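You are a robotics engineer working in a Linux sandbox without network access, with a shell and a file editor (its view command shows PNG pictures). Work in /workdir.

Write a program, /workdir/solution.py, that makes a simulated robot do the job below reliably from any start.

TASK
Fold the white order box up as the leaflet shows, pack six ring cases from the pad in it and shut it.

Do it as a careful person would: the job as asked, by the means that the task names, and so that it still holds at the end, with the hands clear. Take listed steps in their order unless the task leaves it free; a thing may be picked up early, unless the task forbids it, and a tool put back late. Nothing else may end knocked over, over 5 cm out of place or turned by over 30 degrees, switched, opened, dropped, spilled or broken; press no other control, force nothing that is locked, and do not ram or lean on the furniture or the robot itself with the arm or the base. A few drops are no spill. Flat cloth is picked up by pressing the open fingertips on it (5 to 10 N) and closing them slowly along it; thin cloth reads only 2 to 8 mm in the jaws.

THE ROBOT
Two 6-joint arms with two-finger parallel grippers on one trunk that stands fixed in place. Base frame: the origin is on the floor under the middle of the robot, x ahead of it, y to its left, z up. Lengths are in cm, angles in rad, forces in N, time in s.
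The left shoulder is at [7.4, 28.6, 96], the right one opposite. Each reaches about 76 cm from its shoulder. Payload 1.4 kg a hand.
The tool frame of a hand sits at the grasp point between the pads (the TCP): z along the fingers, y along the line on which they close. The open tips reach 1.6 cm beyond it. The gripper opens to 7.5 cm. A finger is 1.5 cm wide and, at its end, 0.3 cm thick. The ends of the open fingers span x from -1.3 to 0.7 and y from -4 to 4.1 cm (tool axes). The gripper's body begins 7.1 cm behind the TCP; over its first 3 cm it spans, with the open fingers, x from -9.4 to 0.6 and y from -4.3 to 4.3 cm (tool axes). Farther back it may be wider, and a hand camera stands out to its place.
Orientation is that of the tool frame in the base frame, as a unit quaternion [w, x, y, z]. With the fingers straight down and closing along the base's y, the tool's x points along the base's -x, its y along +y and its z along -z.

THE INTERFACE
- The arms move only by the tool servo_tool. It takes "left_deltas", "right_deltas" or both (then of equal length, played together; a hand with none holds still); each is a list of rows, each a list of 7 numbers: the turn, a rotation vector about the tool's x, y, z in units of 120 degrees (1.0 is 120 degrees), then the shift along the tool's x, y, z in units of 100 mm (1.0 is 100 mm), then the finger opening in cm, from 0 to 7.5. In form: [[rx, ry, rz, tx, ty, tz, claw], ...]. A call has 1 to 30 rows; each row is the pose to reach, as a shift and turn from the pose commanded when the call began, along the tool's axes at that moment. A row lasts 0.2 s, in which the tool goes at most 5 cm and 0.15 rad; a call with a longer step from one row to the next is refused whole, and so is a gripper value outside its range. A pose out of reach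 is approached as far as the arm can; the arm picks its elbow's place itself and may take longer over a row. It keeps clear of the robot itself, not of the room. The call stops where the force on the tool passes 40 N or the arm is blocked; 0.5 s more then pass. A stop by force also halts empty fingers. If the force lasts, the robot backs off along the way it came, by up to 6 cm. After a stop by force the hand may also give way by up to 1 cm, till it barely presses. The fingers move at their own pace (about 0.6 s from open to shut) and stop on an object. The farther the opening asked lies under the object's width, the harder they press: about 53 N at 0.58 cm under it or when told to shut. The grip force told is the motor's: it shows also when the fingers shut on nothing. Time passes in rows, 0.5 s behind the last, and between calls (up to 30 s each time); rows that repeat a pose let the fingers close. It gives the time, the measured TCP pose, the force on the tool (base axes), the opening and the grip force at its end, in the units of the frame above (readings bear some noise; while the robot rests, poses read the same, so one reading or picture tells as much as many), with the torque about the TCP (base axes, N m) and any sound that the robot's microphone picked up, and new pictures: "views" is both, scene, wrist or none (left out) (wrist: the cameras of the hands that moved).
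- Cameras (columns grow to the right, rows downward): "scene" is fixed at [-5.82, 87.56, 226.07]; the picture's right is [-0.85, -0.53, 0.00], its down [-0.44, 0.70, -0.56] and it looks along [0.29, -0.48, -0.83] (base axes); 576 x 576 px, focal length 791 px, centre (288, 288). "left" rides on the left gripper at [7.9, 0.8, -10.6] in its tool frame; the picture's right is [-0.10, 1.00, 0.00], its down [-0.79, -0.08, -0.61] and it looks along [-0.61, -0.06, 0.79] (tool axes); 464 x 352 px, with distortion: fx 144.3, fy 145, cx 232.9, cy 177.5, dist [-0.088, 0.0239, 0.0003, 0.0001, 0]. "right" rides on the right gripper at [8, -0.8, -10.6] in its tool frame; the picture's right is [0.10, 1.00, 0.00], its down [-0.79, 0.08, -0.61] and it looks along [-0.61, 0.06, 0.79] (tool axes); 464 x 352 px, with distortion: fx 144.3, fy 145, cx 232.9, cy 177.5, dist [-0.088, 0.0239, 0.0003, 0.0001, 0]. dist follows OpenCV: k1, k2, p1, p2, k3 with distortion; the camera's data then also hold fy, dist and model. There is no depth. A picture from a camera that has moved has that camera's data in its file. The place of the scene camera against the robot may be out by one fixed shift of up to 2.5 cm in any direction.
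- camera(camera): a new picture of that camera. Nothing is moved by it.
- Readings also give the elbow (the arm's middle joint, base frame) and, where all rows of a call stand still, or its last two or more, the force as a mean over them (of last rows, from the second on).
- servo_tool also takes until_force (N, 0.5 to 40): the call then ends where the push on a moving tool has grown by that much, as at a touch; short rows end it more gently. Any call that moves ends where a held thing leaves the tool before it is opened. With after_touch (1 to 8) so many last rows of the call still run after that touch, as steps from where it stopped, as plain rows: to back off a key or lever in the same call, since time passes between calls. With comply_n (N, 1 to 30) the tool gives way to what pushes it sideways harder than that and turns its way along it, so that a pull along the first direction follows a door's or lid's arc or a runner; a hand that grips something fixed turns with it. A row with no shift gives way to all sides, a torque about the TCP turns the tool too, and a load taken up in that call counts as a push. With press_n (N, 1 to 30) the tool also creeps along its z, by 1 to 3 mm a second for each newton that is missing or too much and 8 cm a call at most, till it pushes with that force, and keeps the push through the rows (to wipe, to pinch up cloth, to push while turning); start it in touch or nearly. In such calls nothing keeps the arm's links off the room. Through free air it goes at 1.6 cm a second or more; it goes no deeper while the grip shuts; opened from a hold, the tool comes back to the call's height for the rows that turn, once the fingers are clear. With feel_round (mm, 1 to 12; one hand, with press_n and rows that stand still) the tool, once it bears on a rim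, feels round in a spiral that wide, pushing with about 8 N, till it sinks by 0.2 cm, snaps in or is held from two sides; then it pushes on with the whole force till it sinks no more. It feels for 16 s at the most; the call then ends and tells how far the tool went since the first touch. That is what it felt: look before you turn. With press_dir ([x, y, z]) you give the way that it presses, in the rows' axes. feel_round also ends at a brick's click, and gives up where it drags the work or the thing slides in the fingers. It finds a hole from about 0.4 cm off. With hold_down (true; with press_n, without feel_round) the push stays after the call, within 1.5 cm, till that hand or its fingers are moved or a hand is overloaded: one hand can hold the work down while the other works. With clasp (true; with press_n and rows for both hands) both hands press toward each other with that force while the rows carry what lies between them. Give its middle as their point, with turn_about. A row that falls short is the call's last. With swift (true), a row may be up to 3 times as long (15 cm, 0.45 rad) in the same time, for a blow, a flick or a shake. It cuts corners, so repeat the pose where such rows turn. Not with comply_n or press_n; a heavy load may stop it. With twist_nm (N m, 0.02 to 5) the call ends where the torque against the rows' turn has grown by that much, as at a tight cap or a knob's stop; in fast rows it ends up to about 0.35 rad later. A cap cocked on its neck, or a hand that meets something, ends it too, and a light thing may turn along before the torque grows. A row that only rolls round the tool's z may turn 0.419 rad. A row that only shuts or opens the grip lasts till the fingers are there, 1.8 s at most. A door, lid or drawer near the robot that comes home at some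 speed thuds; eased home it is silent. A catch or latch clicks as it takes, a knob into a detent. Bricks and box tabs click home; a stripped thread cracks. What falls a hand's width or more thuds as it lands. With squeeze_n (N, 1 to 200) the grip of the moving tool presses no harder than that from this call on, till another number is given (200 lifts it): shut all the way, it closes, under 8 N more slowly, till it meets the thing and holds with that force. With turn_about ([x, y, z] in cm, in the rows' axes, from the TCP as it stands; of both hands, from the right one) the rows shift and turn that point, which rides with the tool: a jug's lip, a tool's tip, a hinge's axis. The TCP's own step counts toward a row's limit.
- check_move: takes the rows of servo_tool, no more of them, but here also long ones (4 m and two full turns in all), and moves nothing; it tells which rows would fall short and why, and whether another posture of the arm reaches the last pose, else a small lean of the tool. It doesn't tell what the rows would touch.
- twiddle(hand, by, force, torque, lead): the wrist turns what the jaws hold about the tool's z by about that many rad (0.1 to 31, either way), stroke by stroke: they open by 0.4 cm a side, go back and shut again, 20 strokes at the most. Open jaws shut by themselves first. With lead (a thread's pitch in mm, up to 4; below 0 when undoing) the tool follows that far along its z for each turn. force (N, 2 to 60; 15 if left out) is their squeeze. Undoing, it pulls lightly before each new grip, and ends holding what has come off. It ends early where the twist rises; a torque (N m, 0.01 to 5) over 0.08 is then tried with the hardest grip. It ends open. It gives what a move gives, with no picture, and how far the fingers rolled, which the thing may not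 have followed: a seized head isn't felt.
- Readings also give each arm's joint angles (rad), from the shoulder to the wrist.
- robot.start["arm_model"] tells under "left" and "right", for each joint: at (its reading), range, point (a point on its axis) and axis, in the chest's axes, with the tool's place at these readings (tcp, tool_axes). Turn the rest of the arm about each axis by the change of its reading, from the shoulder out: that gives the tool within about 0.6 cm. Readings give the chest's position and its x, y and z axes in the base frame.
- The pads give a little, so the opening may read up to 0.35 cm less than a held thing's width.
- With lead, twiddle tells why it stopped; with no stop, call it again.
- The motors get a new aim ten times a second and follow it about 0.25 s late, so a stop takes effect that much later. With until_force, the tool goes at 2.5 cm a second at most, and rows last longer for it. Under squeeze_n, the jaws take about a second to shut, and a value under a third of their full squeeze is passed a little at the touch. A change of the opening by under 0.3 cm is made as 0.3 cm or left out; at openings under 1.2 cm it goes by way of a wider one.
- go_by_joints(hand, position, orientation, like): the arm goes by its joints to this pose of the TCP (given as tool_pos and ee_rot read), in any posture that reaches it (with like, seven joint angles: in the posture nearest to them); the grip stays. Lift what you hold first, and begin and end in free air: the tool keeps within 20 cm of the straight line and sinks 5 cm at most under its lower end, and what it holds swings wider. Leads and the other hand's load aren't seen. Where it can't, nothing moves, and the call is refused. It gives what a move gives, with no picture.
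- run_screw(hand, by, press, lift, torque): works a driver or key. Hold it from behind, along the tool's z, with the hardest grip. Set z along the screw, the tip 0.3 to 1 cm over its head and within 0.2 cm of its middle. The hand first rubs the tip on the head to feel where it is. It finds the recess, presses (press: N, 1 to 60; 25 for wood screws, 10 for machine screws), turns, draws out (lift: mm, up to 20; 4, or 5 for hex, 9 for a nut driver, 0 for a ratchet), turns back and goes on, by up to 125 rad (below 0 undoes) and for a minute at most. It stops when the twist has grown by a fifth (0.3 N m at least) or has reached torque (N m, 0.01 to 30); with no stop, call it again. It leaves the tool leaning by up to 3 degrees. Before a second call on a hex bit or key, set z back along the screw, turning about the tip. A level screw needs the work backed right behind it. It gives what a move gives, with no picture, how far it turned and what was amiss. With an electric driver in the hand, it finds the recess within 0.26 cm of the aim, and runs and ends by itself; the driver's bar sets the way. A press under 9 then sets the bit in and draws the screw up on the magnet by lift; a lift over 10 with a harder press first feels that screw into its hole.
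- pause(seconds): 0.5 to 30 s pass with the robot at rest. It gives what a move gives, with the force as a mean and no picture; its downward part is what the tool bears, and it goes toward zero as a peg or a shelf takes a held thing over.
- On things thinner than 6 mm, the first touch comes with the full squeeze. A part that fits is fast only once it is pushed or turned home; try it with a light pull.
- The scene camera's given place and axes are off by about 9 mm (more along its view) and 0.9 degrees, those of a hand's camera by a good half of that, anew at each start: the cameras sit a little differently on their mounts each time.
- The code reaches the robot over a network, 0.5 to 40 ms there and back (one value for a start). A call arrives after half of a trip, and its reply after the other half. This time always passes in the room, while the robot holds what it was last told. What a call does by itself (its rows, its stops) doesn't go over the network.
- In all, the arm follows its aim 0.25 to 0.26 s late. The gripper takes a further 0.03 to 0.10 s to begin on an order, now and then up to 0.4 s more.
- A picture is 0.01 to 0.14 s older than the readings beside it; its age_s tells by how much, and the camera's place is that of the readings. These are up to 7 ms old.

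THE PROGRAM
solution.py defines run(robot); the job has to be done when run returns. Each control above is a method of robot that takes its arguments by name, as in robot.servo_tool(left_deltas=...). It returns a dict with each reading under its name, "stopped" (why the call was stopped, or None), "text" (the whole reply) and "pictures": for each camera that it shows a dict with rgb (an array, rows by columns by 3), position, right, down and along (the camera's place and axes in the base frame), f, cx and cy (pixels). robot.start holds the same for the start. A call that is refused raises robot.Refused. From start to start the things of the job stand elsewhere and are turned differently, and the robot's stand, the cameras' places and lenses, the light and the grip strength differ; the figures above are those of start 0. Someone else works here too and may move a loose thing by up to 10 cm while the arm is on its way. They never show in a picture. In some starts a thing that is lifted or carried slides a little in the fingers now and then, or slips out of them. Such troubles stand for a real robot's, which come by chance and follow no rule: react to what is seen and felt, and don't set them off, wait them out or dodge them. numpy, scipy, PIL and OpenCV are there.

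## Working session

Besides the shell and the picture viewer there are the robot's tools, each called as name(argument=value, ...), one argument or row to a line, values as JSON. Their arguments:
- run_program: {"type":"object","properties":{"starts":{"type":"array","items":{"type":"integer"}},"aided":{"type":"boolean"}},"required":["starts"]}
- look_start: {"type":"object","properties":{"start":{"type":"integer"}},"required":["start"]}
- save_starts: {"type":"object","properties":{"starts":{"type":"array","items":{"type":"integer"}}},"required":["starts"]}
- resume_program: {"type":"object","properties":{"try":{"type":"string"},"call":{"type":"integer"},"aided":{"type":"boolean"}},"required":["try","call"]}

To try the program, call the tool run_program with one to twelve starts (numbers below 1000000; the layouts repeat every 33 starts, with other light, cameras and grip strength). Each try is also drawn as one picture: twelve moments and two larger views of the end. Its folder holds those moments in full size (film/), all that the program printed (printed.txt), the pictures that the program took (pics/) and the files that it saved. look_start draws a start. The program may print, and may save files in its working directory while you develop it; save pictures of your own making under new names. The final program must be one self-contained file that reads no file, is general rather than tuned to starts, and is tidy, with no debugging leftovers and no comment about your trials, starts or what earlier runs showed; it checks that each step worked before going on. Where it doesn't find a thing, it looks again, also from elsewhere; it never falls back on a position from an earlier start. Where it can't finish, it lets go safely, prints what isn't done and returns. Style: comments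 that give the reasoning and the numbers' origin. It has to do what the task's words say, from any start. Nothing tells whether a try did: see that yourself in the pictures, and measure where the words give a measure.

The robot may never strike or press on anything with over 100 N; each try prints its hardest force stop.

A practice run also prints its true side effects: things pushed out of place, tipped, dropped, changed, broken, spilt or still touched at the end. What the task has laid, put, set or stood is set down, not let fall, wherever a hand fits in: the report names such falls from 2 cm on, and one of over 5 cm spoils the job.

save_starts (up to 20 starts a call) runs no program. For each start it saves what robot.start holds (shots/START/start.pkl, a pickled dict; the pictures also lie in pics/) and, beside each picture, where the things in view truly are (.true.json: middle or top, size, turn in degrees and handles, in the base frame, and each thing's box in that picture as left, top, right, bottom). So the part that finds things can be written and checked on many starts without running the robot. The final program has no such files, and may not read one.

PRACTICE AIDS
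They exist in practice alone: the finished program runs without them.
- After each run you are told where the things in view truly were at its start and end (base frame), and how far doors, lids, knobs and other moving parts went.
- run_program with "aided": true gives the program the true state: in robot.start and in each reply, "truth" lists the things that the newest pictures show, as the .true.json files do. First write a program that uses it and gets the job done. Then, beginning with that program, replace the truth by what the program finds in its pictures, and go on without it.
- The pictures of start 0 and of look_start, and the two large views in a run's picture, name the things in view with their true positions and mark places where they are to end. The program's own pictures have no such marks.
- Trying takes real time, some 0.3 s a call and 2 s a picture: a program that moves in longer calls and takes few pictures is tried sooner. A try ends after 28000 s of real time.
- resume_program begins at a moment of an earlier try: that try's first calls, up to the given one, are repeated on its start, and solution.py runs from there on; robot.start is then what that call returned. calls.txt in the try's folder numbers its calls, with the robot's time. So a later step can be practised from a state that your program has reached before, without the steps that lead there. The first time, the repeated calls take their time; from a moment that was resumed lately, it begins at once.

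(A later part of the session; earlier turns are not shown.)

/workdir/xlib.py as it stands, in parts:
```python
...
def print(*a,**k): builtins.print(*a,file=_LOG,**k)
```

```bash
cd /workdir; cat src/g_lid.py src/h_pack.py dev.py; cat exp30.py
```

```text
# ----------------------------------------------------------------------------------------------- lid

def roll_onto(rig, arm, box, wing):
    """Start a flat wing: take the lid by its flap and roll the whole box over onto the wing, which stays on the table."""
    s = np.sign(LEVEL_CREASES[wing][0][0])
    pivot = box.at(s * WING_X, 22)

    def rolled(c, angle):
        tip, R = arm.tip(c.pose(0, c.width - 2.8, 0, 0))
        roll = turn(s * np.radians(angle) * box.axes[:, 1])
        return arm.aim(pivot + roll @ (tip - pivot), roll @ R, 0, -min(6, angle / 2) * UP, box.at(s * 12, 25))

    def most(c):
        if min(map(arm.slack, (c.hover(), c.pose(0, 1, 0, 0)))) < 0.05:
            return -1
        return next((a - 5 for a in range(5, 56, 5) if arm.slack(rolled(c, a)) < 0.05), 55)

    # The broad side of the fingers points away from the other wing, which may be standing already.
    c = max((Crease(arm, box, 'lid flap', flip, -s * 3, slant) for slant in (0, 10, -10, 20, -20, 30, -30, 37, -37) for flip in (1, -1)),
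            key=most)
    log('roll', c.flip, c.slant, most(c))
    rig.fly(arm, c.hover())
    height = clamp(rig, c, 2.8)
    way = [rolled(c, angle) for angle in np.linspace(0, most(c), 10)]
    trace(rig, c, way + [way[-1]] * 6 + way[::-1], 4)
    unclamp(rig, c, height)


def flatten_flap(rig, arm, box):
    """Press the standing flap right down on the lid. It then rests past square, and so finds its way into the box."""
    c = best_crease(arm, box, 'lid flap')

    def at(angle, force):
        return c.pose(3 * cos(angle) + 0.45 * sin(angle), 0.15 + 3 * sin(angle) - 0.2 * cos(angle),
                      np.interp(angle, [90, 180], [-20, -5]), 0, MIDDLE, -force * cos(angle), inward=force * sin(angle))

    rig.fly(arm, c.pose(3, 9, -20, 0))
    way = [at(angle, np.interp(angle, [c.angle, 155, 180], [0, 6, 9])) for angle in np.linspace(c.angle - 30, 180, 14)]
    trace(rig, c, [c.pose(3, 4, -20, 0)] + way + [at(180, 14)] * 12 + way[::-2], 4)
    rig.fly(arm, c.pose(3, 9, -20, 0))


def start_lid(rig, arm, box):
    """Take the lid by its flap and lift its end off the table.

    On the way down the hand keeps its lean: a crease has friction, and the flap has to be left from the bent-in side.
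    """
    c = best_crease(arm, box, 'lid flap')
    rig.fly(arm, c.hover())
    height, most = clamp(rig, c, 2), c.most_lean(58)

    def at(angle, lean, gap=0.0, out=0.0):
        R, t = box.folded({'back wall': 0.7 * angle, 'lid': 0.3 * angle}).panel_poses()['lid']
        hinge = R @ [0, FLAP_Y, CARD / 2] + t - c.origin
        r = height + out
        return c.pose(hinge @ c.out - r * sin(lean), hinge[2] + r * cos(lean), lean, gap, OUTER, -angle / 60)

    way = [w for w in (at(angle, angle) for angle in np.linspace(0, most, 10)) if arm.slack(w) > 0.02]
    log('  steps', len(way), most)
    trace(rig, c, way + [way[-1]] * 6 + [at(angle, 45) for angle in (40, 30, 22, 18, 18)], 4)
    rig.fly(arm, at(18, 45, 2), at(18, 45, 2, 2), at(18, 45, 2, 4), c.pose(-3, 14, 20, 2), c.pose(5, 14, 0, 0))


def on_lid(arm, box, back, lid, d, lean=45, push=0.0, off=0.0):
    """Waypoint with the shut fingers on the lid's outside, d from its crease, for these angles of the creases."""
    R = hand_axes(box, -22, lean, 0)
    tip, _, normal = touch_from_behind(box.folded({'back wall': back, 'lid': lid}), 'lid', (0, LID_Y + d), R)
    return arm.aim(tip - off * normal, R, 0, push * normal)


def behind_lid(arm, box, Y, z, lean):
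    return arm.aim(box.at(0, Y, z), hand_axes(box, -22, lean, 0), 0)


def stand_lid(rig, arm, box):
    """Get under the lid's end and swing it upright."""
    back, lid = box.angles['back wall'], box.angles['lid']
    below = on_lid(arm, box, back, lid, 13, off=0.7)
    _, Y, z = box.local(arm.tip(below)[0])
    z = max(z, 0.7)
    rig.fly(arm, behind_lid(arm, box, Y + 6, max(z + 3, 12), 25))
    way = [behind_lid(arm, box, Y + 4.5, z + 0.5, 45), behind_lid(arm, box, Y, z, 45)]
    way += [on_lid(arm, box, b, l, 13, push=0.8) for b, l in np.linspace([back, lid], [max(back, 58), max(lid, 20)], 8)[1:]]
    trace2(rig, arm, box, way + [on_lid(arm, box, b, l, d, push=push) for b, l, d, push in
                                 ((66, 22, 11.5, 1), (75, 22, 10, 1.2), (84, 22, 8, 1.5))], 3)


def raise_back(rig, arm, box):
    """Crease the back wall by pushing it against the ears. Lid and wall then rest nearly upright."""
    stand_lid(rig, arm, box)
    way = [on_lid(arm, box, 90, l, d, push=push) for l, d, push in ((25, 6, 2), (25, 4, 2.5), *[(25, 3, 3.5)] * 8)]
    trace2(rig, arm, box, way, 3)
    rig.fly(arm, *[behind_lid(arm, box, *place) for place in ((10, 7, 45), (15, 7, 45), (20, 7, 45), (26, 10, 35), (29, 16, 20))])


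def hold_front(rig, arm, box):
    """Press on the front wall's top, leaning out of the lid's way. A push toward the back keeps the box from tipping."""
    return Hold(rig, arm, box.at(-6, FRONT_Y + 0.2, 5.2),
                (hand_axes(box, x, -35, plate) for x in (0, -10, -20, -30) for plate in (-30, 0)), 0.15 * box.axes[:, 1] - UP)


def shut_lid(rig, arm, box):
    """Push the lid over at its middle: that keeps the back wall up, so that the wings pass the ears."""
    stand_lid(rig, arm, box)
    way = [on_lid(arm, box, 90, lid, d, lean, push) for lid, d, lean, push in (
        (30, 8, 42, 1.6), (40, 8, 38, 1.7), (48, 8, 35, 1.8), (56, 8, 32, 1.9), (64, 8, 29, 2), (72, 8, 26, 2), (78, 8, 23, 2),
        (84, 8, 20, 3), (90, 8, 20, 4), (90, 9, 20, 7), (90, 10, 20, 10), (90, 11, 20, 15))]
    trace2(rig, arm, box, way, 1)


# ------------------------------------------------------------------------------------------- packing

CASE, CASE_HEIGHT, PAD = 4.0, 2.6, 0.6
# Two rows of three. The fingers go beside the rows, where there are 2.2 cm; the farthest places are filled first.
PLACES = [(X, Y) for Y in (3.3, -2.9) for X in (5, 0, -5)]


def case_grip(arm, centre, yaw, slant, opening, rise=0.0, press=0.0):
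    """Waypoint with the fingers on two faces of a case, slanting back toward the robot."""
    R = yawed(yaw) @ turn([0, -np.radians(slant), 0]) @ DOWN
    return arm.aim(centre + 0.3 * R[:, 2] + rise * UP, R, opening, -press * UP)


def grip_slack(arm, centre, yaw, slant):
    return min(arm.slack(case_grip(arm, centre, yaw, slant, 5, rise)) for rise in (0, 8))


def pack_case(rig, arm, box, centre, yaw, place):
    """Move one case from the pad to its place in the box. True if it was still held when it was set down."""
    goal = box.at(*place, CARD + CASE_HEIGHT / 2)
    yaw = (yaw + 45) % 90 - 45
    # Slanted by 20 degrees or more the fingers are narrow enough on both sides to clear the side walls.
    options = [(y, slant) for slant in (20, 25, 30, 35, 40) for y in (yaw, yaw - 90 * np.sign(yaw))
               if min(grip_slack(arm, centre, y, slant), grip_slack(arm, goal, box.yaw, slant)) > 0.03]
    if not options:
        raise OutOfReach('a ring case or its place is out of reach')
    yaw, slant = options[0]
    log('pack', centre, yaw, slant, place)
    rig.fly(arm, case_grip(arm, centre, yaw, slant, 6.2, 8))
    rig.move(arm, *[case_grip(arm, centre, yaw, slant, 6.2, rise) for rise in (4, 2, 0.7, 0, 0)],
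             *[case_grip(arm, centre, yaw, slant, CASE - 0.3)] * 3)
    log('  grip', arm.width, arm.grip, arm.tip()[0] - centre)
    rig.move(arm, *[case_grip(arm, centre, yaw, slant, CASE - 0.3, rise) for rise in (1, 4, 7)],
             *[case_grip(arm, goal, box.yaw, slant, CASE - 0.3, rise) for rise in (7.5, 6, 6)])
    log('  over', arm.width, arm.grip, box.local(arm.tip()[0]))
    rig.move(arm, *[case_grip(arm, goal, box.yaw, slant, CASE - 0.3, rise) for rise in (4, 2, 0.8, 0.3)],
             *[case_grip(arm, goal, box.yaw, slant, CASE - 0.3, 0, 2)] * 2)
    held = arm.grip > 5
    log('  down', arm.width, arm.grip, box.local(arm.tip()[0]), arm.force)
    rig.fly(arm, *[case_grip(arm, goal, box.yaw, slant, CASE + 0.7, rise) for rise in (0, 0, 1, 3, 5, 8)])
    return held


# ---- dev hooks
import pickle, os, glob
np.set_printoptions(precision=2, suppress=True, linewidth=200)
_LOG = open('log.txt', 'w', buffering=1)
def log(*a): print(*[round(float(v), 2) if isinstance(v, (float, np.floating)) else v for v in a], file=_LOG)
def true_box(rig, box=None, reply=None):
    box = box or Box(0, 0, 0)
    for t in (reply or rig.reply).get('truth', []):
        n = t['name']
        if n == 'white order box':
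            box.x, box.y, box.yaw = *t['centre'][:2], t['yaw']
        elif n.startswith('white order box ') and 'now' in t:
            box.angles[n[16:]] = t['now']
    return box
def brief(box): return ' '.join('%s=%.0f' % (''.join(w[0] for w in n.split()), a) for n, a in box.angles.items() if abs(a) > 1.5)
def show(rig, box, tag=''):
    names = [t['name'][16:] for t in rig.reply.get('truth', [])]
    miss = [''.join(w[0] for w in n.split()) for n in PANELS if n not in names and n != 'floor']
    log(tag, 't', rig.reply['t'], 'box', box.x, box.y, box.yaw, brief(box), '?' + ','.join(miss) if miss else '')
def sync(rig, box, tag=''):
    true_box(rig, box); show(rig, box, tag)
DATA = []
def dev_look(rig, box, arm, tag=''):
    r = rig.robot.camera(camera=arm.name); pic = r['pictures'][arm.name]
    true_box(rig, box); rig.reply = {**rig.reply, 'truth': r['truth']}; true_box(rig, box)
    DATA.append((tag, arm.name, {k: v for k, v in rig.reply.items() if k not in ('text', 'pictures')}, pic, dict(box.angles), (box.x, box.y, box.yaw)))
    pickle.dump(DATA, open('data.pkl', 'wb'))
    show(rig, box, tag)
EDGES = {(51.7,14.9):35,(43.7,18.3):20,(48.9,20.7):30,(53.7,19.2):30,(47.7,14.3):30,(42.0,21.0):25,(43.8,23.0):20,(41.9,16.0):30,(38.3,5.5):25,(41.2,10.5):25,(49.3,23.0):35,(46.7,11.7):30,(51.4,8.5):30,(49.3,8.0):25,(47.5,34.2):30,(47.4,26.8):30,(43.8,14.2):30,(51.0,13.5):30,(46.9,17.0):30,(38.9,27.6):20,(44.5,17.7):30,(45.3,12.1):30,(36.9,17.6):20,(42.6,5.2):25,(32.6,19.7):20,(41.2,8.0):25,(45.1,12.9):25,(48.9,23.2):35,(47.5,6.0):30,(50.3,25.1):35,(46.6,16.0):30,(40.8,15.2):25,(39.9,22.5):25}
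def dev_pad(reply):
    C = np.array([t['centre'][:2] for t in reply['truth'] if t['name'] == 'ring case'])
    m = C.mean(0); v = np.linalg.svd(C - m)[2]
    return np.array([m + a * 12.5 * v[0] + b * 7.8 * v[1] for a, b in ((1, 1), (1, -1), (-1, -1), (-1, 1))])
def state_key(rig):
    return '%.2f_%.2f' % tuple(rig.robot.start['pictures']['scene']['position'][:2])
def save_state(rig, **more):
    pickle.dump((state_key(rig), [(a.offsets, a.shift, a.mount) for a in rig.arms], more), open('state.pkl', 'wb'))
def load_state(rig, run=None):
    for f in ['/workdir/runs/%s/state.pkl' % run] if run else sorted(glob.glob('/workdir/runs/*/state.pkl'))[::-1]:
        try: k, arms, *more = pickle.load(open(f, 'rb'))
        except Exception: continue
        if run or k == state_key(rig):
            for a, v in zip(rig.arms, arms): a.offsets, a.shift, a.mount = v
            log('state from', f)
            return more[0] if more else {}
    log('no state')
TRACE = [False]
def trace2(rig, arm, box, way, n=1, c=None, **k):
    for i in range(0, len(way), n if TRACE[0] else len(way)):
        ok = rig.move(arm, *way[i:i + (n if TRACE[0] else len(way))], **k)
        if TRACE[0] or not ok:
            b = true_box(rig, Box(box.x, box.y, box.yaw, box.angles))
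            ch = Box(0, 0, 0, {k: v for k, v in b.angles.items() if abs(v - box.angles[k]) > 1.5})
            log('    ', (np.array(c.now()) if c else box.local(arm.tip()[0])).round(1), 'w', arm.width, 'g', arm.grip, 'F', arm.force.round(0), brief(ch), 'mv', (b.at(0, 0) - box.at(0, 0))[:2].round(1), b.yaw - box.yaw, 'CLICK' * ('click' in rig.reply['text']))
        if not ok: return False
    return True
def trace(rig, c, way, n=1, **k): return trace2(rig, c.arm, c.box, way, n, c, **k)
def dev_resume(rig, box, run):
    more = load_state(rig, run)
    for arm in rig.arms: arm.lost = True; rig.fly(arm, arm.sent)
    sync(rig, box, 'resume')
    return more
def pad_limit(pad, x, half=15.5, room=4):
    P = np.concatenate([np.linspace(a, b, 30) for a, b in zip(pad, np.roll(pad, -1, 0))])
    P = P[abs(P[:, 0] - x) < half]
    return P[:, 1].max() + 18.85 + room if len(P) else -99
def overview(rig, box, arm):
    """one picture of the whole blank, so that the truth lists all panels"""
    rig.fly(arm, survey_poses(arm, box, 1)[0]); dev_look(rig, box, arm, 'overview')
def raise_panel(rig, box, name):
    arm = rig.left
    for attempt in range(6):
        c = best_crease(arm, box, name); rig.fly(arm, c.hover()); dev_look(rig, box, arm, name)
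        if c.angle > 40: return
        lift(rig, c) if c.angle < 5 else unclamp(rig, c, clamp(rig, c))
def move_box(rig, box, x, y, yaw=0):
    arm = rig.left
    for attempt in range(6):
        if abs(box.x - x) < 1.2 and abs(box.y - y) < 1.2 and abs(wrapped(box.yaw - yaw)) < 4: return
        cs = [best_crease(arm, box, n) for n in ('left side', 'right side')]
        c = max(cs, key=lambda c: (c.most_lean() > 20 or (c.angle > 5 and c.most_lean() >= 0), c.origin[0] > 28, c.angle))
        rig.fly(arm, c.hover())
        dev_look(rig, box, arm, 'move by %s to %.1f %.1f' % (c.name, x, y))
        if c.angle < 18: lift(rig, c)
        else: carry(rig, c, x, y, yaw)
        sync(rig, box, 'moved')
def why(rig):
    return ' | '.join(l for l in rig.reply['text'].split('\n') if 'stopped' in l or 'reach' in l)[:260]
def fold_level(rig, box, name, goal, tries=2):
    arm = rig.left; tilted = 0
    for attempt in range(7):
        c = best_crease(arm, box, name); rig.fly(arm, c.hover()); dev_look(rig, box, arm, '%s %d %d lean %d' % (name, c.flip, c.along, c.most_lean(58)))
        if c.angle > goal or tilted == tries: return
        if c.angle < 18: lift(rig, c)
        else: overbend(rig, c); tilted += 1
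def stand_side(rig, box, name):
    arm = rig.left; c = best_crease(arm, box, name); c.along = 0; rig.fly(arm, c.hover()); dev_look(rig, box, arm, name)
    h = clamp(rig, c, 2); box.angles[name] = 85; unclamp(rig, c, h); dev_look(rig, box, arm, name)
def scene_look(rig, box, tag=''):
    r = rig.robot.camera(camera='scene'); rig.reply = {**rig.reply, 'truth': r['truth']}; true_box(rig, box); show(rig, box, tag)

def run(robot):
    rig = Rig(robot); box = Box(42.9, 13, -1, {n: 90 for n in PANELS if 'ear' in n or 'side' in n or 'wing' in n or n in ('front wall', 'wall top', 'inner wall', 'lid flap')}); L, R = rig.left, rig.right
    dev_resume(rig, box, '064_start11')
    TRACE[0] = True
    with hold_floor(rig, R, box, 2):
        TRACE[0] = False
        flatten_flap(rig, L, box); dev_look(rig, box, L, 'flat')
    park(rig, R)
    move_box(rig, box, 41, 4); park(rig, L)
    with hold_floor(rig, R, box, 2):
        TRACE[0] = True
        start_lid(rig, L, box); dev_look(rig, box, L, 'started'); scene_look(rig, box)
        if box.angles['lid'] < 3: box.angles['lid'] = 6
        TRACE[0] = False
        raise_back(rig, L, box); dev_look(rig, box, L, 'back up'); scene_look(rig, box)
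    cases = [([47.0, -24.7], -17), ([44.4, -32.8], -22), ([49.6, -16.6], -14), ([42.0, -14.2], -21), ([36.8, -30.4], -15), ([39.4, -22.3], -13)]
    for (xy, yaw), place in zip(cases, PLACES):
        log(pack_case(rig, R, box, np.r_[xy, 76.9], yaw, place))
    dev_look(rig, box, R, 'packed')
    log([box.local(np.array(t['centre'])).round(1).tolist() + [t['yaw']] for t in rig.reply['truth'] if t['name'] == 'ring case'])
    TRACE[0] = True
    with hold_front(rig, R, box):
        log('holder', box.local(R.tip()[0]))
        shut_lid(rig, L, box); log('holder', box.local(R.tip()[0])); dev_look(rig, box, R, 'shut'); scene_look(rig, box)
    park(rig, R)
    tip, Rm = L.tip(); rig.fly(L, L.aim(tip, Rm, 0), L.aim(tip * [1, 1, 0] + 92 * UP, Rm, 0)); dev_look(rig, box, L, 'end')
    park(rig, L); rig.robot.pause(seconds=10); scene_look(rig, box)
```

```bash
cd /workdir; sed 's/?.*//' runs/076_start11/log.txt | grep -v resync | tail -42; python3 - <<'E'
import json
t=json.load(open('shots/11/pics/000_scene.true.json')) if __import__('os').path.exists('shots/11/pics/000_scene.true.json') else None
for x in (t if isinstance(t,list) else t.get('things',t)): print(x)
E
```

```text
  over 3.92 15.6 [-5.11  3.41  7.47]
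  down 3.92 15.1 [-5.02  3.44  1.95] [-0.8  0.3  5. ]
True
pack [ 42.  -14.2  76.9] -21 20 (5, -2.9)
  grip 3.92 15.5 [0.35 0.09 0.06]
  over 3.92 15.0 [ 5.08 -3.    7.67]
  down 3.92 15.2 [ 4.98 -2.94  1.77] [-1.4 -0.1  4.3]
True
pack [ 36.8 -30.4  76.9] -15 20 (0, -2.9)
  grip 3.92 15.6 [ 0.25 -0.04 -0.08]
  over 3.92 15.3 [-0.03 -2.7   7.58]
  down 3.92 15.3 [-0.13 -2.64  1.82] [0.2 0.5 3.7]
True
pack [ 39.4 -22.3  76.9] -13 20 (-5, -2.9)
  grip 3.92 15.6 [ 0.2  -0.01  0.01]
  over 3.92 15.3 [-5.21 -3.04  7.5 ]
  down 3.92 15.5 [-4.96 -2.78  1.9 ] [0.2 0.9 6.5]
True
packed t 577.6 box 41.0 4.2 1.0 fw=89 wt=90 iw=89 bw=38 l=9 lf=99 ls=90 lfe=90 lbe=90 llw=90 rs=89 rfe=90 rbe=81 rlw=87 
[[4.9, 3.5, 1.6, 0.0], [-0.3, 3.4, 1.6, 1.0], [-5.1, 3.3, 1.6, 1.0], [4.9, -2.9, 1.6, 0.0], [-0.4, -2.6, 1.6, 1.0], [-5.3, -2.8, 1.6, 1.0]]
holder [-6.31 -8.11  4.61]
     [ 0.  20.5 12.9] w 0.0 g 41.7 F [-2. -2.  0.]  mv [0. 0.] 0.0 
     [-0.1 17.1 15.3] w 0.0 g 42.2 F [1. 0. 0.]  mv [0.1 0. ] 0.0 
     [ 0.  13.9 16.9] w 0.0 g 42.7 F [ 1.  1. -1.] l=12 mv [0.1 0. ] 0.0 
     [ 0.1  6.9 12.8] w 0.0 g 42.3 F [-1.  2.  1.] bw=86 l=16 mv [0.1 0. ] 0.0 
     [-0.2  4.8 12. ] w 0.0 g 42.5 F [-2.  2.  2.] bw=90 l=27 mv [0.1 0. ] 0.0 
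     [-0.1  3.5 11.3] w 0.0 g 42.7 F [2. 2. 2.] bw=90 l=38 mv [0.1 0. ] 0.0 
     [-0.3  2.7 10.6] w 0.0 g 42.7 F [-3.  3.  1.] bw=90 l=46 mv [0.1 0. ] 0.0 
     [-0.2  1.9  9.7] w 0.0 g 42.1 F [-1.  3.  3.] bw=90 l=55 mv [0.1 0. ] 0.0 
     [-0.2  1.3  8.8] w 0.0 g 42.2 F [-1.  2.  2.] bw=90 l=64 mv [0.1 0. ] 0.0 
     [-0.3  0.9  7.7] w 0.0 g 42.1 F [-1.  2.  2.] bw=90 l=73 mv [0.1 0. ] 0.0 
     [-0.3  0.7  6.8] w 0.0 g 42.3 F [-1.  2.  2.] bw=90 l=81 mv [0.1 0. ] 0.0 
     [-0.2  0.6  5.8] w 0.0 g 42.5 F [-2.  2.  3.] bw=90 l=89 mv [0.1 0. ] 0.0 
     [-0.3  0.5  5.4] w 0.0 g 42.6 F [1. 1. 4.] bw=90 l=92 mv [0.1 0. ] 0.0 
     [-0.4  0.5  5.2] w 0.0 g 42.2 F [-2.  4. 10.] bw=90 l=92 mv [0.1 0. ] 0.0 
     [-0.5  0.4  5.1] w 0.0 g 42.2 F [-2.  7. 16.] bw=90 l=92 mv [0.1 0. ] 0.0 
     [-0.6  0.4  5.1] w 0.0 g 42.1 F [-4.  8. 23.] bw=91 l=92 mv [0.1 0. ] 0.0 
holder [-6.31 -8.04  4.65]
shut t 597.0 box 41.1 4.2 1.0 fw=90 wt=90 iw=89 bw=91 l=92 lf=99 ls=90 lfe=90 lbe=90 llw=90 rs=89 rfe=90 rbe=81 rlw=87 
 t 597.0 box 41.1 4.2 1.0 fw=90 wt=90 iw=89 bw=91 l=92 lf=99 ls=90 lfe=90 lbe=90 llw=90 rs=90 rfe=90 rbe=81 rlw=87 
end t 602.6 box 41.0 4.1 1.0 fw=89 wt=90 iw=90 bw=71 l=58 lf=99 ls=90 lfe=90 lbe=89 llw=90 rs=90 rfe=90 rbe=81 rlw=87 
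 t 605.2 box 41.0 3.9 1.0 fw=89 wt=90 iw=90 bw=52 l=56 lf=99 ls=90 lfe=90 lbe=89 llw=90 rs=90 rfe=90 rbe=81 rlw=87 
{'name': 'white order box', 'centre': [46.7, 11.7, 75.1], 'size': [20.3, 16.3, 0.3], 'yaw': 11.0, 'tilt': 0, 'foot_top_z': [75.0, 75.3], 'box': [208, 280, 349, 368]}
{'name': 'ring case', 'centre': [47.0, -24.7, 76.9], 'size': [4.0, 4.0, 2.6], 'yaw': -17.0, 'tilt': 0, 'foot_top_z': [75.6, 78.2], 'box': [342, 191, 369, 215]}
{'name': 'white order box inside', 'top': [46.6, 11.8, 75.3], 'size': [17.6, 12.6], 'yaw': 11.0}
{'name': 'ring case', 'centre': [44.4, -32.8, 76.9], 'size': [4.0, 4.0, 2.6], 'yaw': -22.0, 'tilt': 0, 'foot_top_z': [75.6, 78.2], 'box': [372, 176, 392, 184]}
{'name': 'ring case', 'centre': [49.6, -16.6, 76.9], 'size': [4.0, 4.0, 2.6], 'yaw': -14.0, 'tilt': 0, 'foot_top_z': [75.6, 78.2], 'box': [315, 208, 343, 233]}
{'name': 'ring case', 'centre': [42.0, -14.2, 76.9], 'size': [4.0, 4.0, 2.6], 'yaw': -21.0, 'tilt': 0, 'foot_top_z': [75.6, 78.2], 'box': [346, 223, 375, 250]}
{'name': 'ring case', 'centre': [36.8, -30.4, 76.9], 'size': [4.0, 4.0, 2.6], 'yaw': -15.0, 'tilt': 0, 'foot_top_z': [75.6, 78.2]}
{'name': 'ring case', 'centre': [39.4, -22.3, 76.9], 'size': [4.0, 4.0, 2.6], 'yaw': -13.0, 'tilt': 0, 'foot_top_z': [75.6, 78.2], 'box': [373, 206, 398, 231]}
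{'name': 'white order box left front ear', 'centre': [36.4, -1.3, 75.1], 'handles': [[37.8, -3.4, 75.1]], 'moves': 'turns', 'axis': [-0.98, -0.2, 0.0], 'pivot': [35.8, 1.5, 75.1], 'now': -0.0, 'shut_open': [90.0, 0.0], 'box': [350, 278, 378, 303]}
{'name': 'white order box left side', 'centre': [34.3, 9.2, 75.1], 'moves': 'turns', 'axis': [-0.2, 0.98, 0.0], 'pivot': [36.7, 9.7, 75.1], 'now': 0.0, 'shut_open': [90.0, 0.0], 'box': [331, 299, 376, 373]}
{'name': 'white order box left back ear', 'centre': [32.2, 19.6, 75.1], 'handles': [[32.8, 21.8, 75.1]], 'moves': 'turns', 'axis': [0.98, 0.2, 0.0], 'pivot': [32.7, 16.9, 75.1], 'now': 0.0, 'shut_open': [90.0, 0.0], 'box': [326, 366, 361, 400]}
{'name': 'white order box front wall', 'centre': [48.7, 1.3, 75.1], 'moves': 'turns', 'axis': [-0.98, -0.2, 0.0], 'pivot': [48.3, 3.7, 75.1], 'now': -0.0, 'shut_open': [90.0, 0.0], 'box': [239, 263, 354, 298]}
{'name': 'white order box wall top', 'centre': [49.3, -1.5, 75.1], 'moves': 'turns', 'axis': [-0.98, -0.2, 0.0], 'pivot': [49.2, -1.1, 75.1], 'now': 0.0, 'shut_open': [90.0, 0.0], 'box': [249, 261, 352, 280]}
{'name': 'white order box inner wall', 'centre': [49.8, -4.2, 75.1], 'handles': [[50.1, -5.7, 75.1]], 'moves': 'turns', 'axis': [-0.98, -0.2, 0.0], 'pivot': [49.4, -1.8, 75.1], 'now': 0.0, 'shut_open': [90.0, 0.0], 'box': [250, 247, 354, 277]}
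{'name': 'pad', 'centre': [43.2, -23.5, 75.3], 'size': [15.6, 25.0, 0.6], 'yaw': -18.0, 'tilt': 0, 'foot_top_z': [75.0, 75.6], 'box': [302, 191, 407, 261]}
{'name': 'white order box back wall', 'centre': [44.6, 22.1, 75.1], 'moves': 'turns', 'axis': [0.98, 0.2, 0.0], 'pivot': [45.1, 19.7, 75.1], 'now': -0.0, 'shut_open': [90.0, 0.0], 'box': [197, 344, 331, 393]}
```

```bash
cd /workdir; ls runs/076_start11 runs/076_start11/pics runs/076_start11/film; tail -40 runs/076_start11/calls.txt | cut -c1-220
```

```text
runs/076_start11:
calls.txt
data.pkl
film
film.png
log.txt
pics
printed.txt
solution.py

runs/076_start11/film:
00_435s.png
01_458s.png
02_484s.png
03_499s.png
04_509s.png
05_536s.png
06_536s.png
07_565s.png
08_596s.png
09_597s.png
10_616s.png
11_616s.png

runs/076_start11/pics:
262_left.json
262_left.png
274_left.json
274_left.png
279_left.json
279_left.png
296_left.json
296_left.png
297_scene.json
297_scene.png
302_left.json
302_left.png
303_scene.json
303_scene.png
337_right.json
337_right.png
359_right.json
359_right.png
360_scene.json
360_scene.png
364_left.json
364_left.png
367_scene.json
367_scene.png
281 557.9 s servo_tool
282 560.4 s servo_tool
283 563.6 s servo_tool
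284 565.3 s servo_tool
285 567.0 s servo_tool
286 568.8 s servo_tool
287 571.4 s servo_tool
288 574.1 s servo_tool
289 575.9 s servo_tool
290 577.6 s servo_tool
291 577.6 s camera
292 577.6 s check_move
293 579.5 s servo_tool
294 582.4 s servo_tool
295 583.1 s servo_tool
296 584.6 s servo_tool
297 585.8 s servo_tool
298 586.9 s servo_tool
299 588.0 s servo_tool
300 588.7 s servo_tool
301 589.6 s servo_tool
302 590.5 s servo_tool
303 591.2 s servo_tool
304 591.9 s servo_tool
305 592.6 s servo_tool
306 593.4 s servo_tool
307 594.1 s servo_tool
308 594.8 s servo_tool
309 595.5 s servo_tool
310 596.3 s servo_tool
311 597.0 s servo_tool
312 597.0 s camera
313 597.0 s camera
314 598.8 s servo_tool
315 601.1 s servo_tool
316 602.6 s servo_tool
317 602.6 s camera
318 605.2 s servo_tool
319 615.7 s pause
320 615.7 s camera
```

```bash
cd /workdir; python3 - <<'E'
import json,glob
seen={}
for f in glob.glob('shots/*/pics/*.true.json'):
    t=json.load(open(f))
    for x in (t if isinstance(t,list) else t.get('things',t)):
        if x['name'] not in seen: seen[x['name']]=x
for n,x in seen.items(): print(n, {k:v for k,v in x.items() if k in('shut_open','moves','size','handles','now')})
E
ls tmp | head -50; cat runs/076_start11/printed.txt | tail
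```

```text
white order box {'size': [20.3, 16.3, 0.3]}
ring case {'size': [4.0, 4.0, 2.6]}
white order box inside {'size': [17.6, 12.6]}
pink mould half {'size': [4.8, 7.3, 1.6]}
white order box left side {'moves': 'turns', 'now': 0.0, 'shut_open': [90.0, 0.0]}
white order box left front ear {'handles': [[46.9, 3.1, 75.1]], 'moves': 'turns', 'now': -0.0, 'shut_open': [90.0, 0.0]}
white order box left back ear {'handles': [[38.6, 27.4, 75.1]], 'moves': 'turns', 'now': 0.0, 'shut_open': [90.0, 0.0]}
mould clamp {'size': [14.0, 11.0, 7.6]}
spacer {'size': [2.0, 2.0, 1.0]}
thumb nut {'size': [3.0, 3.0, 1.6]}
fittings board {'size': [12.0, 13.0, 1.2]}
white order box front wall {'moves': 'turns', 'now': -0.0, 'shut_open': [90.0, 0.0]}
white order box back wall {'moves': 'turns', 'now': -0.0, 'shut_open': [90.0, 0.0]}
white order box wall top {'moves': 'turns', 'now': 0.0, 'shut_open': [90.0, 0.0]}
pad {'size': [15.6, 25.0, 0.6]}
white order box left lid wing {'handles': [[22.7, 21.4, 75.1]], 'moves': 'turns', 'now': 0.0, 'shut_open': [90.0, 0.0]}
white order box inner wall {'handles': [[34.0, -11.8, 75.1]], 'moves': 'turns', 'now': 0.0, 'shut_open': [90.0, 0.0]}
yellow mould half {'size': [4.8, 7.3, 1.6]}
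white order box right back ear {'handles': [[40.6, -0.7, 75.1]], 'moves': 'turns', 'now': 0.0, 'shut_open': [90.0, 0.0]}
white order box right side {'moves': 'turns', 'now': 0.0, 'shut_open': [90.0, 0.0]}
white order box right lid wing {'handles': [[41.1, -10.2, 75.1]], 'moves': 'turns', 'now': 0.0, 'shut_open': [90.0, 0.0]}
white order box right front ear {'handles': [[37.1, 24.8, 75.1]], 'moves': 'turns', 'now': -0.0, 'shut_open': [90.0, 0.0]}
white order box lid {'moves': 'turns', 'now': -0.0, 'shut_open': [90.0, 0.0]}
locating pin {'size': [0.8, 0.8, 2.0]}
brass core {'size': [1.8, 1.8, 2.0]}
a.png
b.png
cal.pkl
coll.pkl
log.txt
mock
spheres.npy
t.py
t10.py
tpl.npy
```

View /workdir/runs/076_start11/film.png

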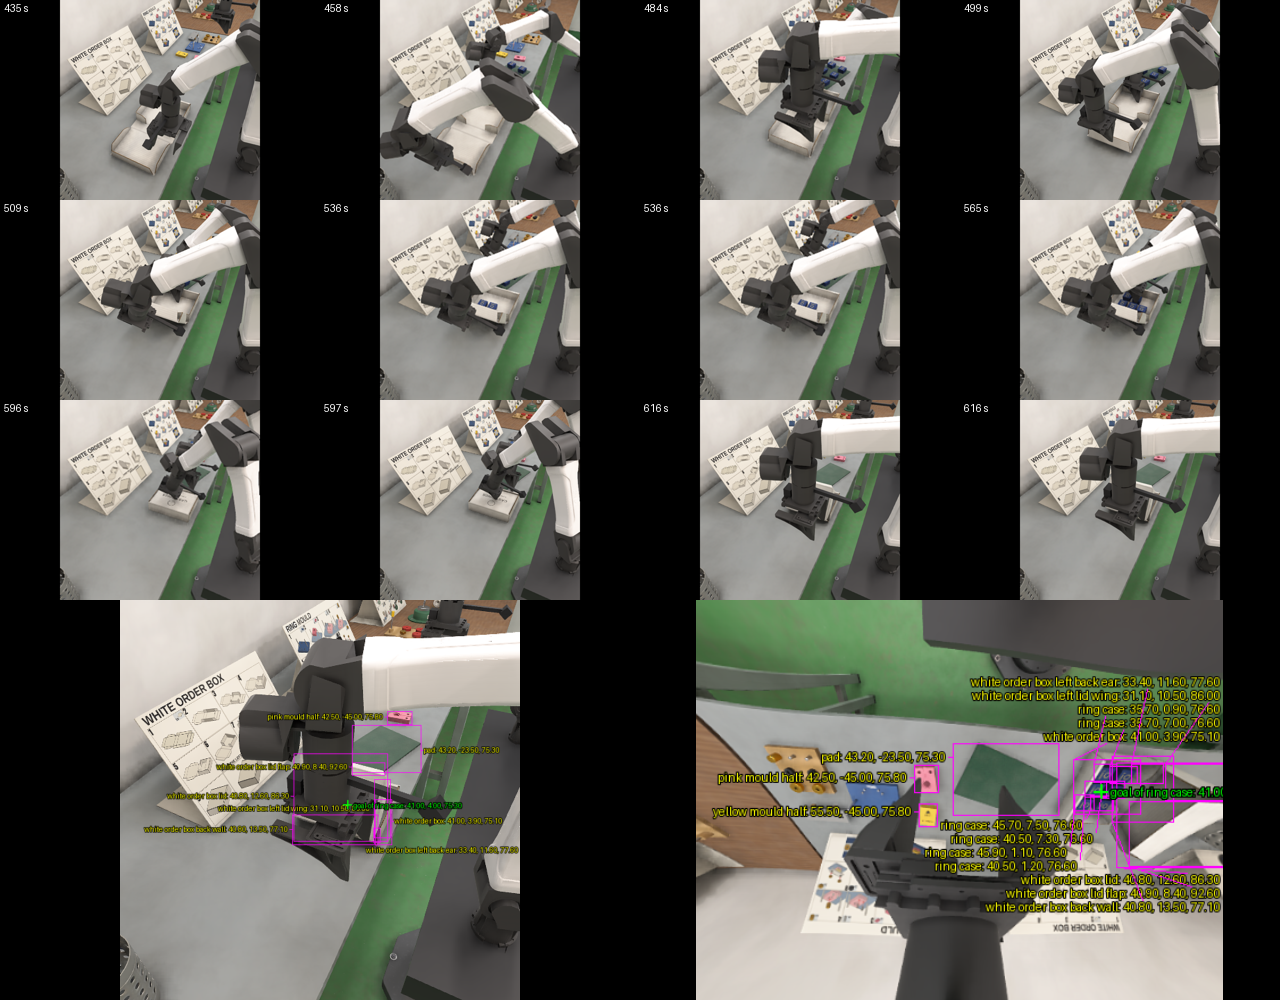

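```bash
cd /workdir; sed 's/?.*//' runs/074_start11/log.txt | grep -v resync | grep -v '^  ' | cut -c1-200; cat exp29.py; grep camera runs/074_start11/calls.txt | tr '\n' ' '
```

```text
state from /workdir/runs/064_start11/state.pkl
resume t 287.4 box 39.2 14.8 1.0 fw=89 wt=90 iw=89 ls=89 lfe=90 lbe=90 rs=89 rfe=90 rbe=82 
move by left side to 42.5 14.0 t 296.2 box 39.2 14.8 1.0 fw=89 wt=90 iw=89 ls=89 lfe=90 lbe=90 rs=89 rfe=90 rbe=82 
moved t 305.8 box 42.4 13.8 0.0 fw=89 wt=90 iw=89 ls=90 lfe=90 lbe=90 rs=89 rfe=90 rbe=82 
lid flap 1 3 lean 58 t 308.7 box 42.4 13.8 0.0 fw=89 wt=90 iw=89 ls=90 lfe=90 lbe=90 rs=89 rfe=90 rbe=82 
lid flap 1 3 lean 58 t 318.2 box 42.4 13.3 0.0 fw=89 wt=90 iw=89 ls=90 lfe=90 lbe=90 rs=89 rfe=90 rbe=82 
lid flap 1 3 lean 58 t 327.7 box 42.4 13.0 0.0 fw=89 wt=90 iw=89 lf=20 ls=90 lfe=90 lbe=89 rs=89 rfe=90 rbe=82 
lid flap 1 3 lean 58 t 344.3 box 42.4 12.7 0.0 fw=89 wt=90 iw=89 lf=87 ls=90 lfe=90 lbe=89 rs=89 rfe=90 rbe=82 
roll 1 37 45
rolled t 363.4 box 42.3 12.6 -1.0 fw=89 wt=90 iw=89 lf=87 ls=90 lfe=90 lbe=89 rs=89 rfe=90 rbe=82 rlw=21 
roll 1 0 55
rolled t 381.9 box 42.5 12.7 -1.0 fw=89 wt=90 iw=89 lf=87 ls=90 lfe=90 lbe=89 llw=25 rs=89 rfe=90 rbe=81 rlw=21 
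right lid wing 1 0 lean 58 t 384.9 box 42.5 12.7 -1.0 fw=89 wt=90 iw=89 lf=87 ls=90 lfe=90 lbe=89 llw=25 rs=89 rfe=90 rbe=81 rlw=21 
right lid wing 1 0 lean 58 t 401.2 box 42.5 12.7 -1.0 fw=89 wt=90 iw=89 lf=86 ls=90 lfe=90 lbe=89 llw=25 rs=89 rfe=90 rbe=81 rlw=88 
left lid wing -1 0 lean 44 t 403.1 box 42.5 12.7 -1.0 fw=89 wt=90 iw=89 lf=86 ls=90 lfe=90 lbe=89 llw=25 rs=89 rfe=90 rbe=81 rlw=88 
left lid wing -1 0 lean 44 t 419.5 box 42.7 12.9 -1.0 fw=89 wt=90 iw=89 lf=86 ls=90 lfe=90 lbe=89 llw=82 rs=89 rfe=90 rbe=81 rlw=87 
left lid wing -1 0 lean 44 t 435.2 box 42.9 13.0 -1.0 fw=89 wt=90 iw=89 lf=86 ls=90 lfe=90 lbe=89 llw=90 rs=89 rfe=90 rbe=81 rlw=87 
flat t 457.1 box 42.9 13.0 -1.0 fw=89 wt=90 iw=89 lf=101 ls=90 lfe=90 lbe=89 llw=90 rs=89 rfe=90 rbe=81 rlw=87 
started t 472.9 box 42.7 13.1 0.0 fw=89 wt=90 iw=90 bw=13 lf=89 ls=90 lfe=90 lbe=89 llw=90 rs=89 rfe=90 rbe=81 rlw=87 
 t 472.9 box 42.7 13.1 0.0 fw=89 wt=90 iw=90 bw=13 lf=89 ls=90 lfe=90 lbe=89 llw=90 rs=89 rfe=90 rbe=81 rlw=87 
back up t 486.0 box 42.7 13.1 0.0 fw=89 wt=90 iw=90 bw=41 lf=89 ls=90 lfe=90 lbe=90 llw=90 rs=89 rfe=90 rbe=81 rlw=87 
 t 486.0 box 42.7 13.1 0.0 fw=89 wt=90 iw=90 bw=41 lf=89 ls=90 lfe=90 lbe=90 llw=90 rs=89 rfe=90 rbe=81 rlw=87 
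shut t 507.9 box 42.7 13.3 0.0 fw=89 wt=90 iw=90 bw=90 l=70 lf=89 ls=90 lfe=90 lbe=90 llw=90 rs=89 rfe=90 rbe=81 rlw=87 
 t 507.9 box 42.7 13.3 0.0 fw=89 wt=90 iw=90 bw=90 l=70 lf=89 ls=90 lfe=90 lbe=90 llw=90 rs=89 rfe=90 rbe=81 rlw=87 
end t 515.0 box 43.0 4.0 4.0 fw=89 wt=90 iw=90 bw=54 l=42 lf=89 ls=90 lfe=90 lbe=90 llw=90 rs=89 rfe=90 rbe=81 rlw=87 

def run(robot):
    rig = Rig(robot); box = Box(39.2, 14.8, 1, {n: 90 for n in PANELS if 'ear' in n or 'side' in n or n in ('front wall', 'wall top', 'inner wall')}); L, R = rig.left, rig.right
    dev_resume(rig, box, '064_start11')
    tip, Rm = R.tip(); rig.fly(R, R.aim(tip * [1, 1, 0] + 86 * UP, Rm, 3)); park(rig, R)
    move_box(rig, box, 42.5, 14)
    fold_level(rig, box, 'lid flap', 80)
    TRACE[0] = True
    for name in ('right lid wing', 'left lid wing'):
        roll_onto(rig, L, box, name); dev_look(rig, box, L, 'rolled')
    TRACE[0] = False
    for name in ('right lid wing', 'left lid wing'):
        fold_level(rig, box, name, 85)
    TRACE[0] = True
    with hold_floor(rig, R, box, 2):
        flatten_flap(rig, L, box); dev_look(rig, box, L, 'flat')
        start_lid(rig, L, box); dev_look(rig, box, L, 'started'); scene_look(rig, box)
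        raise_back(rig, L, box); dev_look(rig, box, L, 'back up'); scene_look(rig, box)
    with hold_front(rig, R, box):
        shut_lid(rig, L, box); dev_look(rig, box, R, 'shut'); scene_look(rig, box)
    park(rig, R)
    tip, Rm = L.tip(); rig.fly(L, L.aim(tip, Rm, 0), L.aim(tip * [1, 1, 0] + 92 * UP, Rm, 0)); dev_look(rig, box, L, 'end')
    park(rig, L)
3 4.0 s camera 8 12.7 s camera 13 21.4 s camera 18 37.6 s camera 26 59.6 s camera 32 75.3 s camera 34 80.7 s camera 39 90.5 s camera 45 107.4 s camera 51 123.5 s camera 53 126.6 s camera 58 136.1 s camera 67 157.3 s camera 72 168.6 s camera 83 193.2 s camera 88 204.4 s camera 92 212.2 s camera 95 219.8 s camera 97 225.2 s camera 100 232.7 s camera 108 249.3 s camera 109 249.3 s camera 127 267.7 s camera 147 284.5 s camera 155 296.2 s camera 160 308.8 s camera 165 318.2 s camera 170 327.7 s camera 176 344.4 s camera 187 363.4 s camera 198 381.9 s camera 200 385.0 s camera 206 401.2 s camera 208 403.1 s camera 214 419.5 s camera 220 435.2 s camera 235 457.1 s camera 245 472.9 s camera 246 472.9 s camera 257 486.1 s camera 258 486.1 s camera 281 507.9 s camera 282 507.9 s camera 288 515.0 s camera 
```

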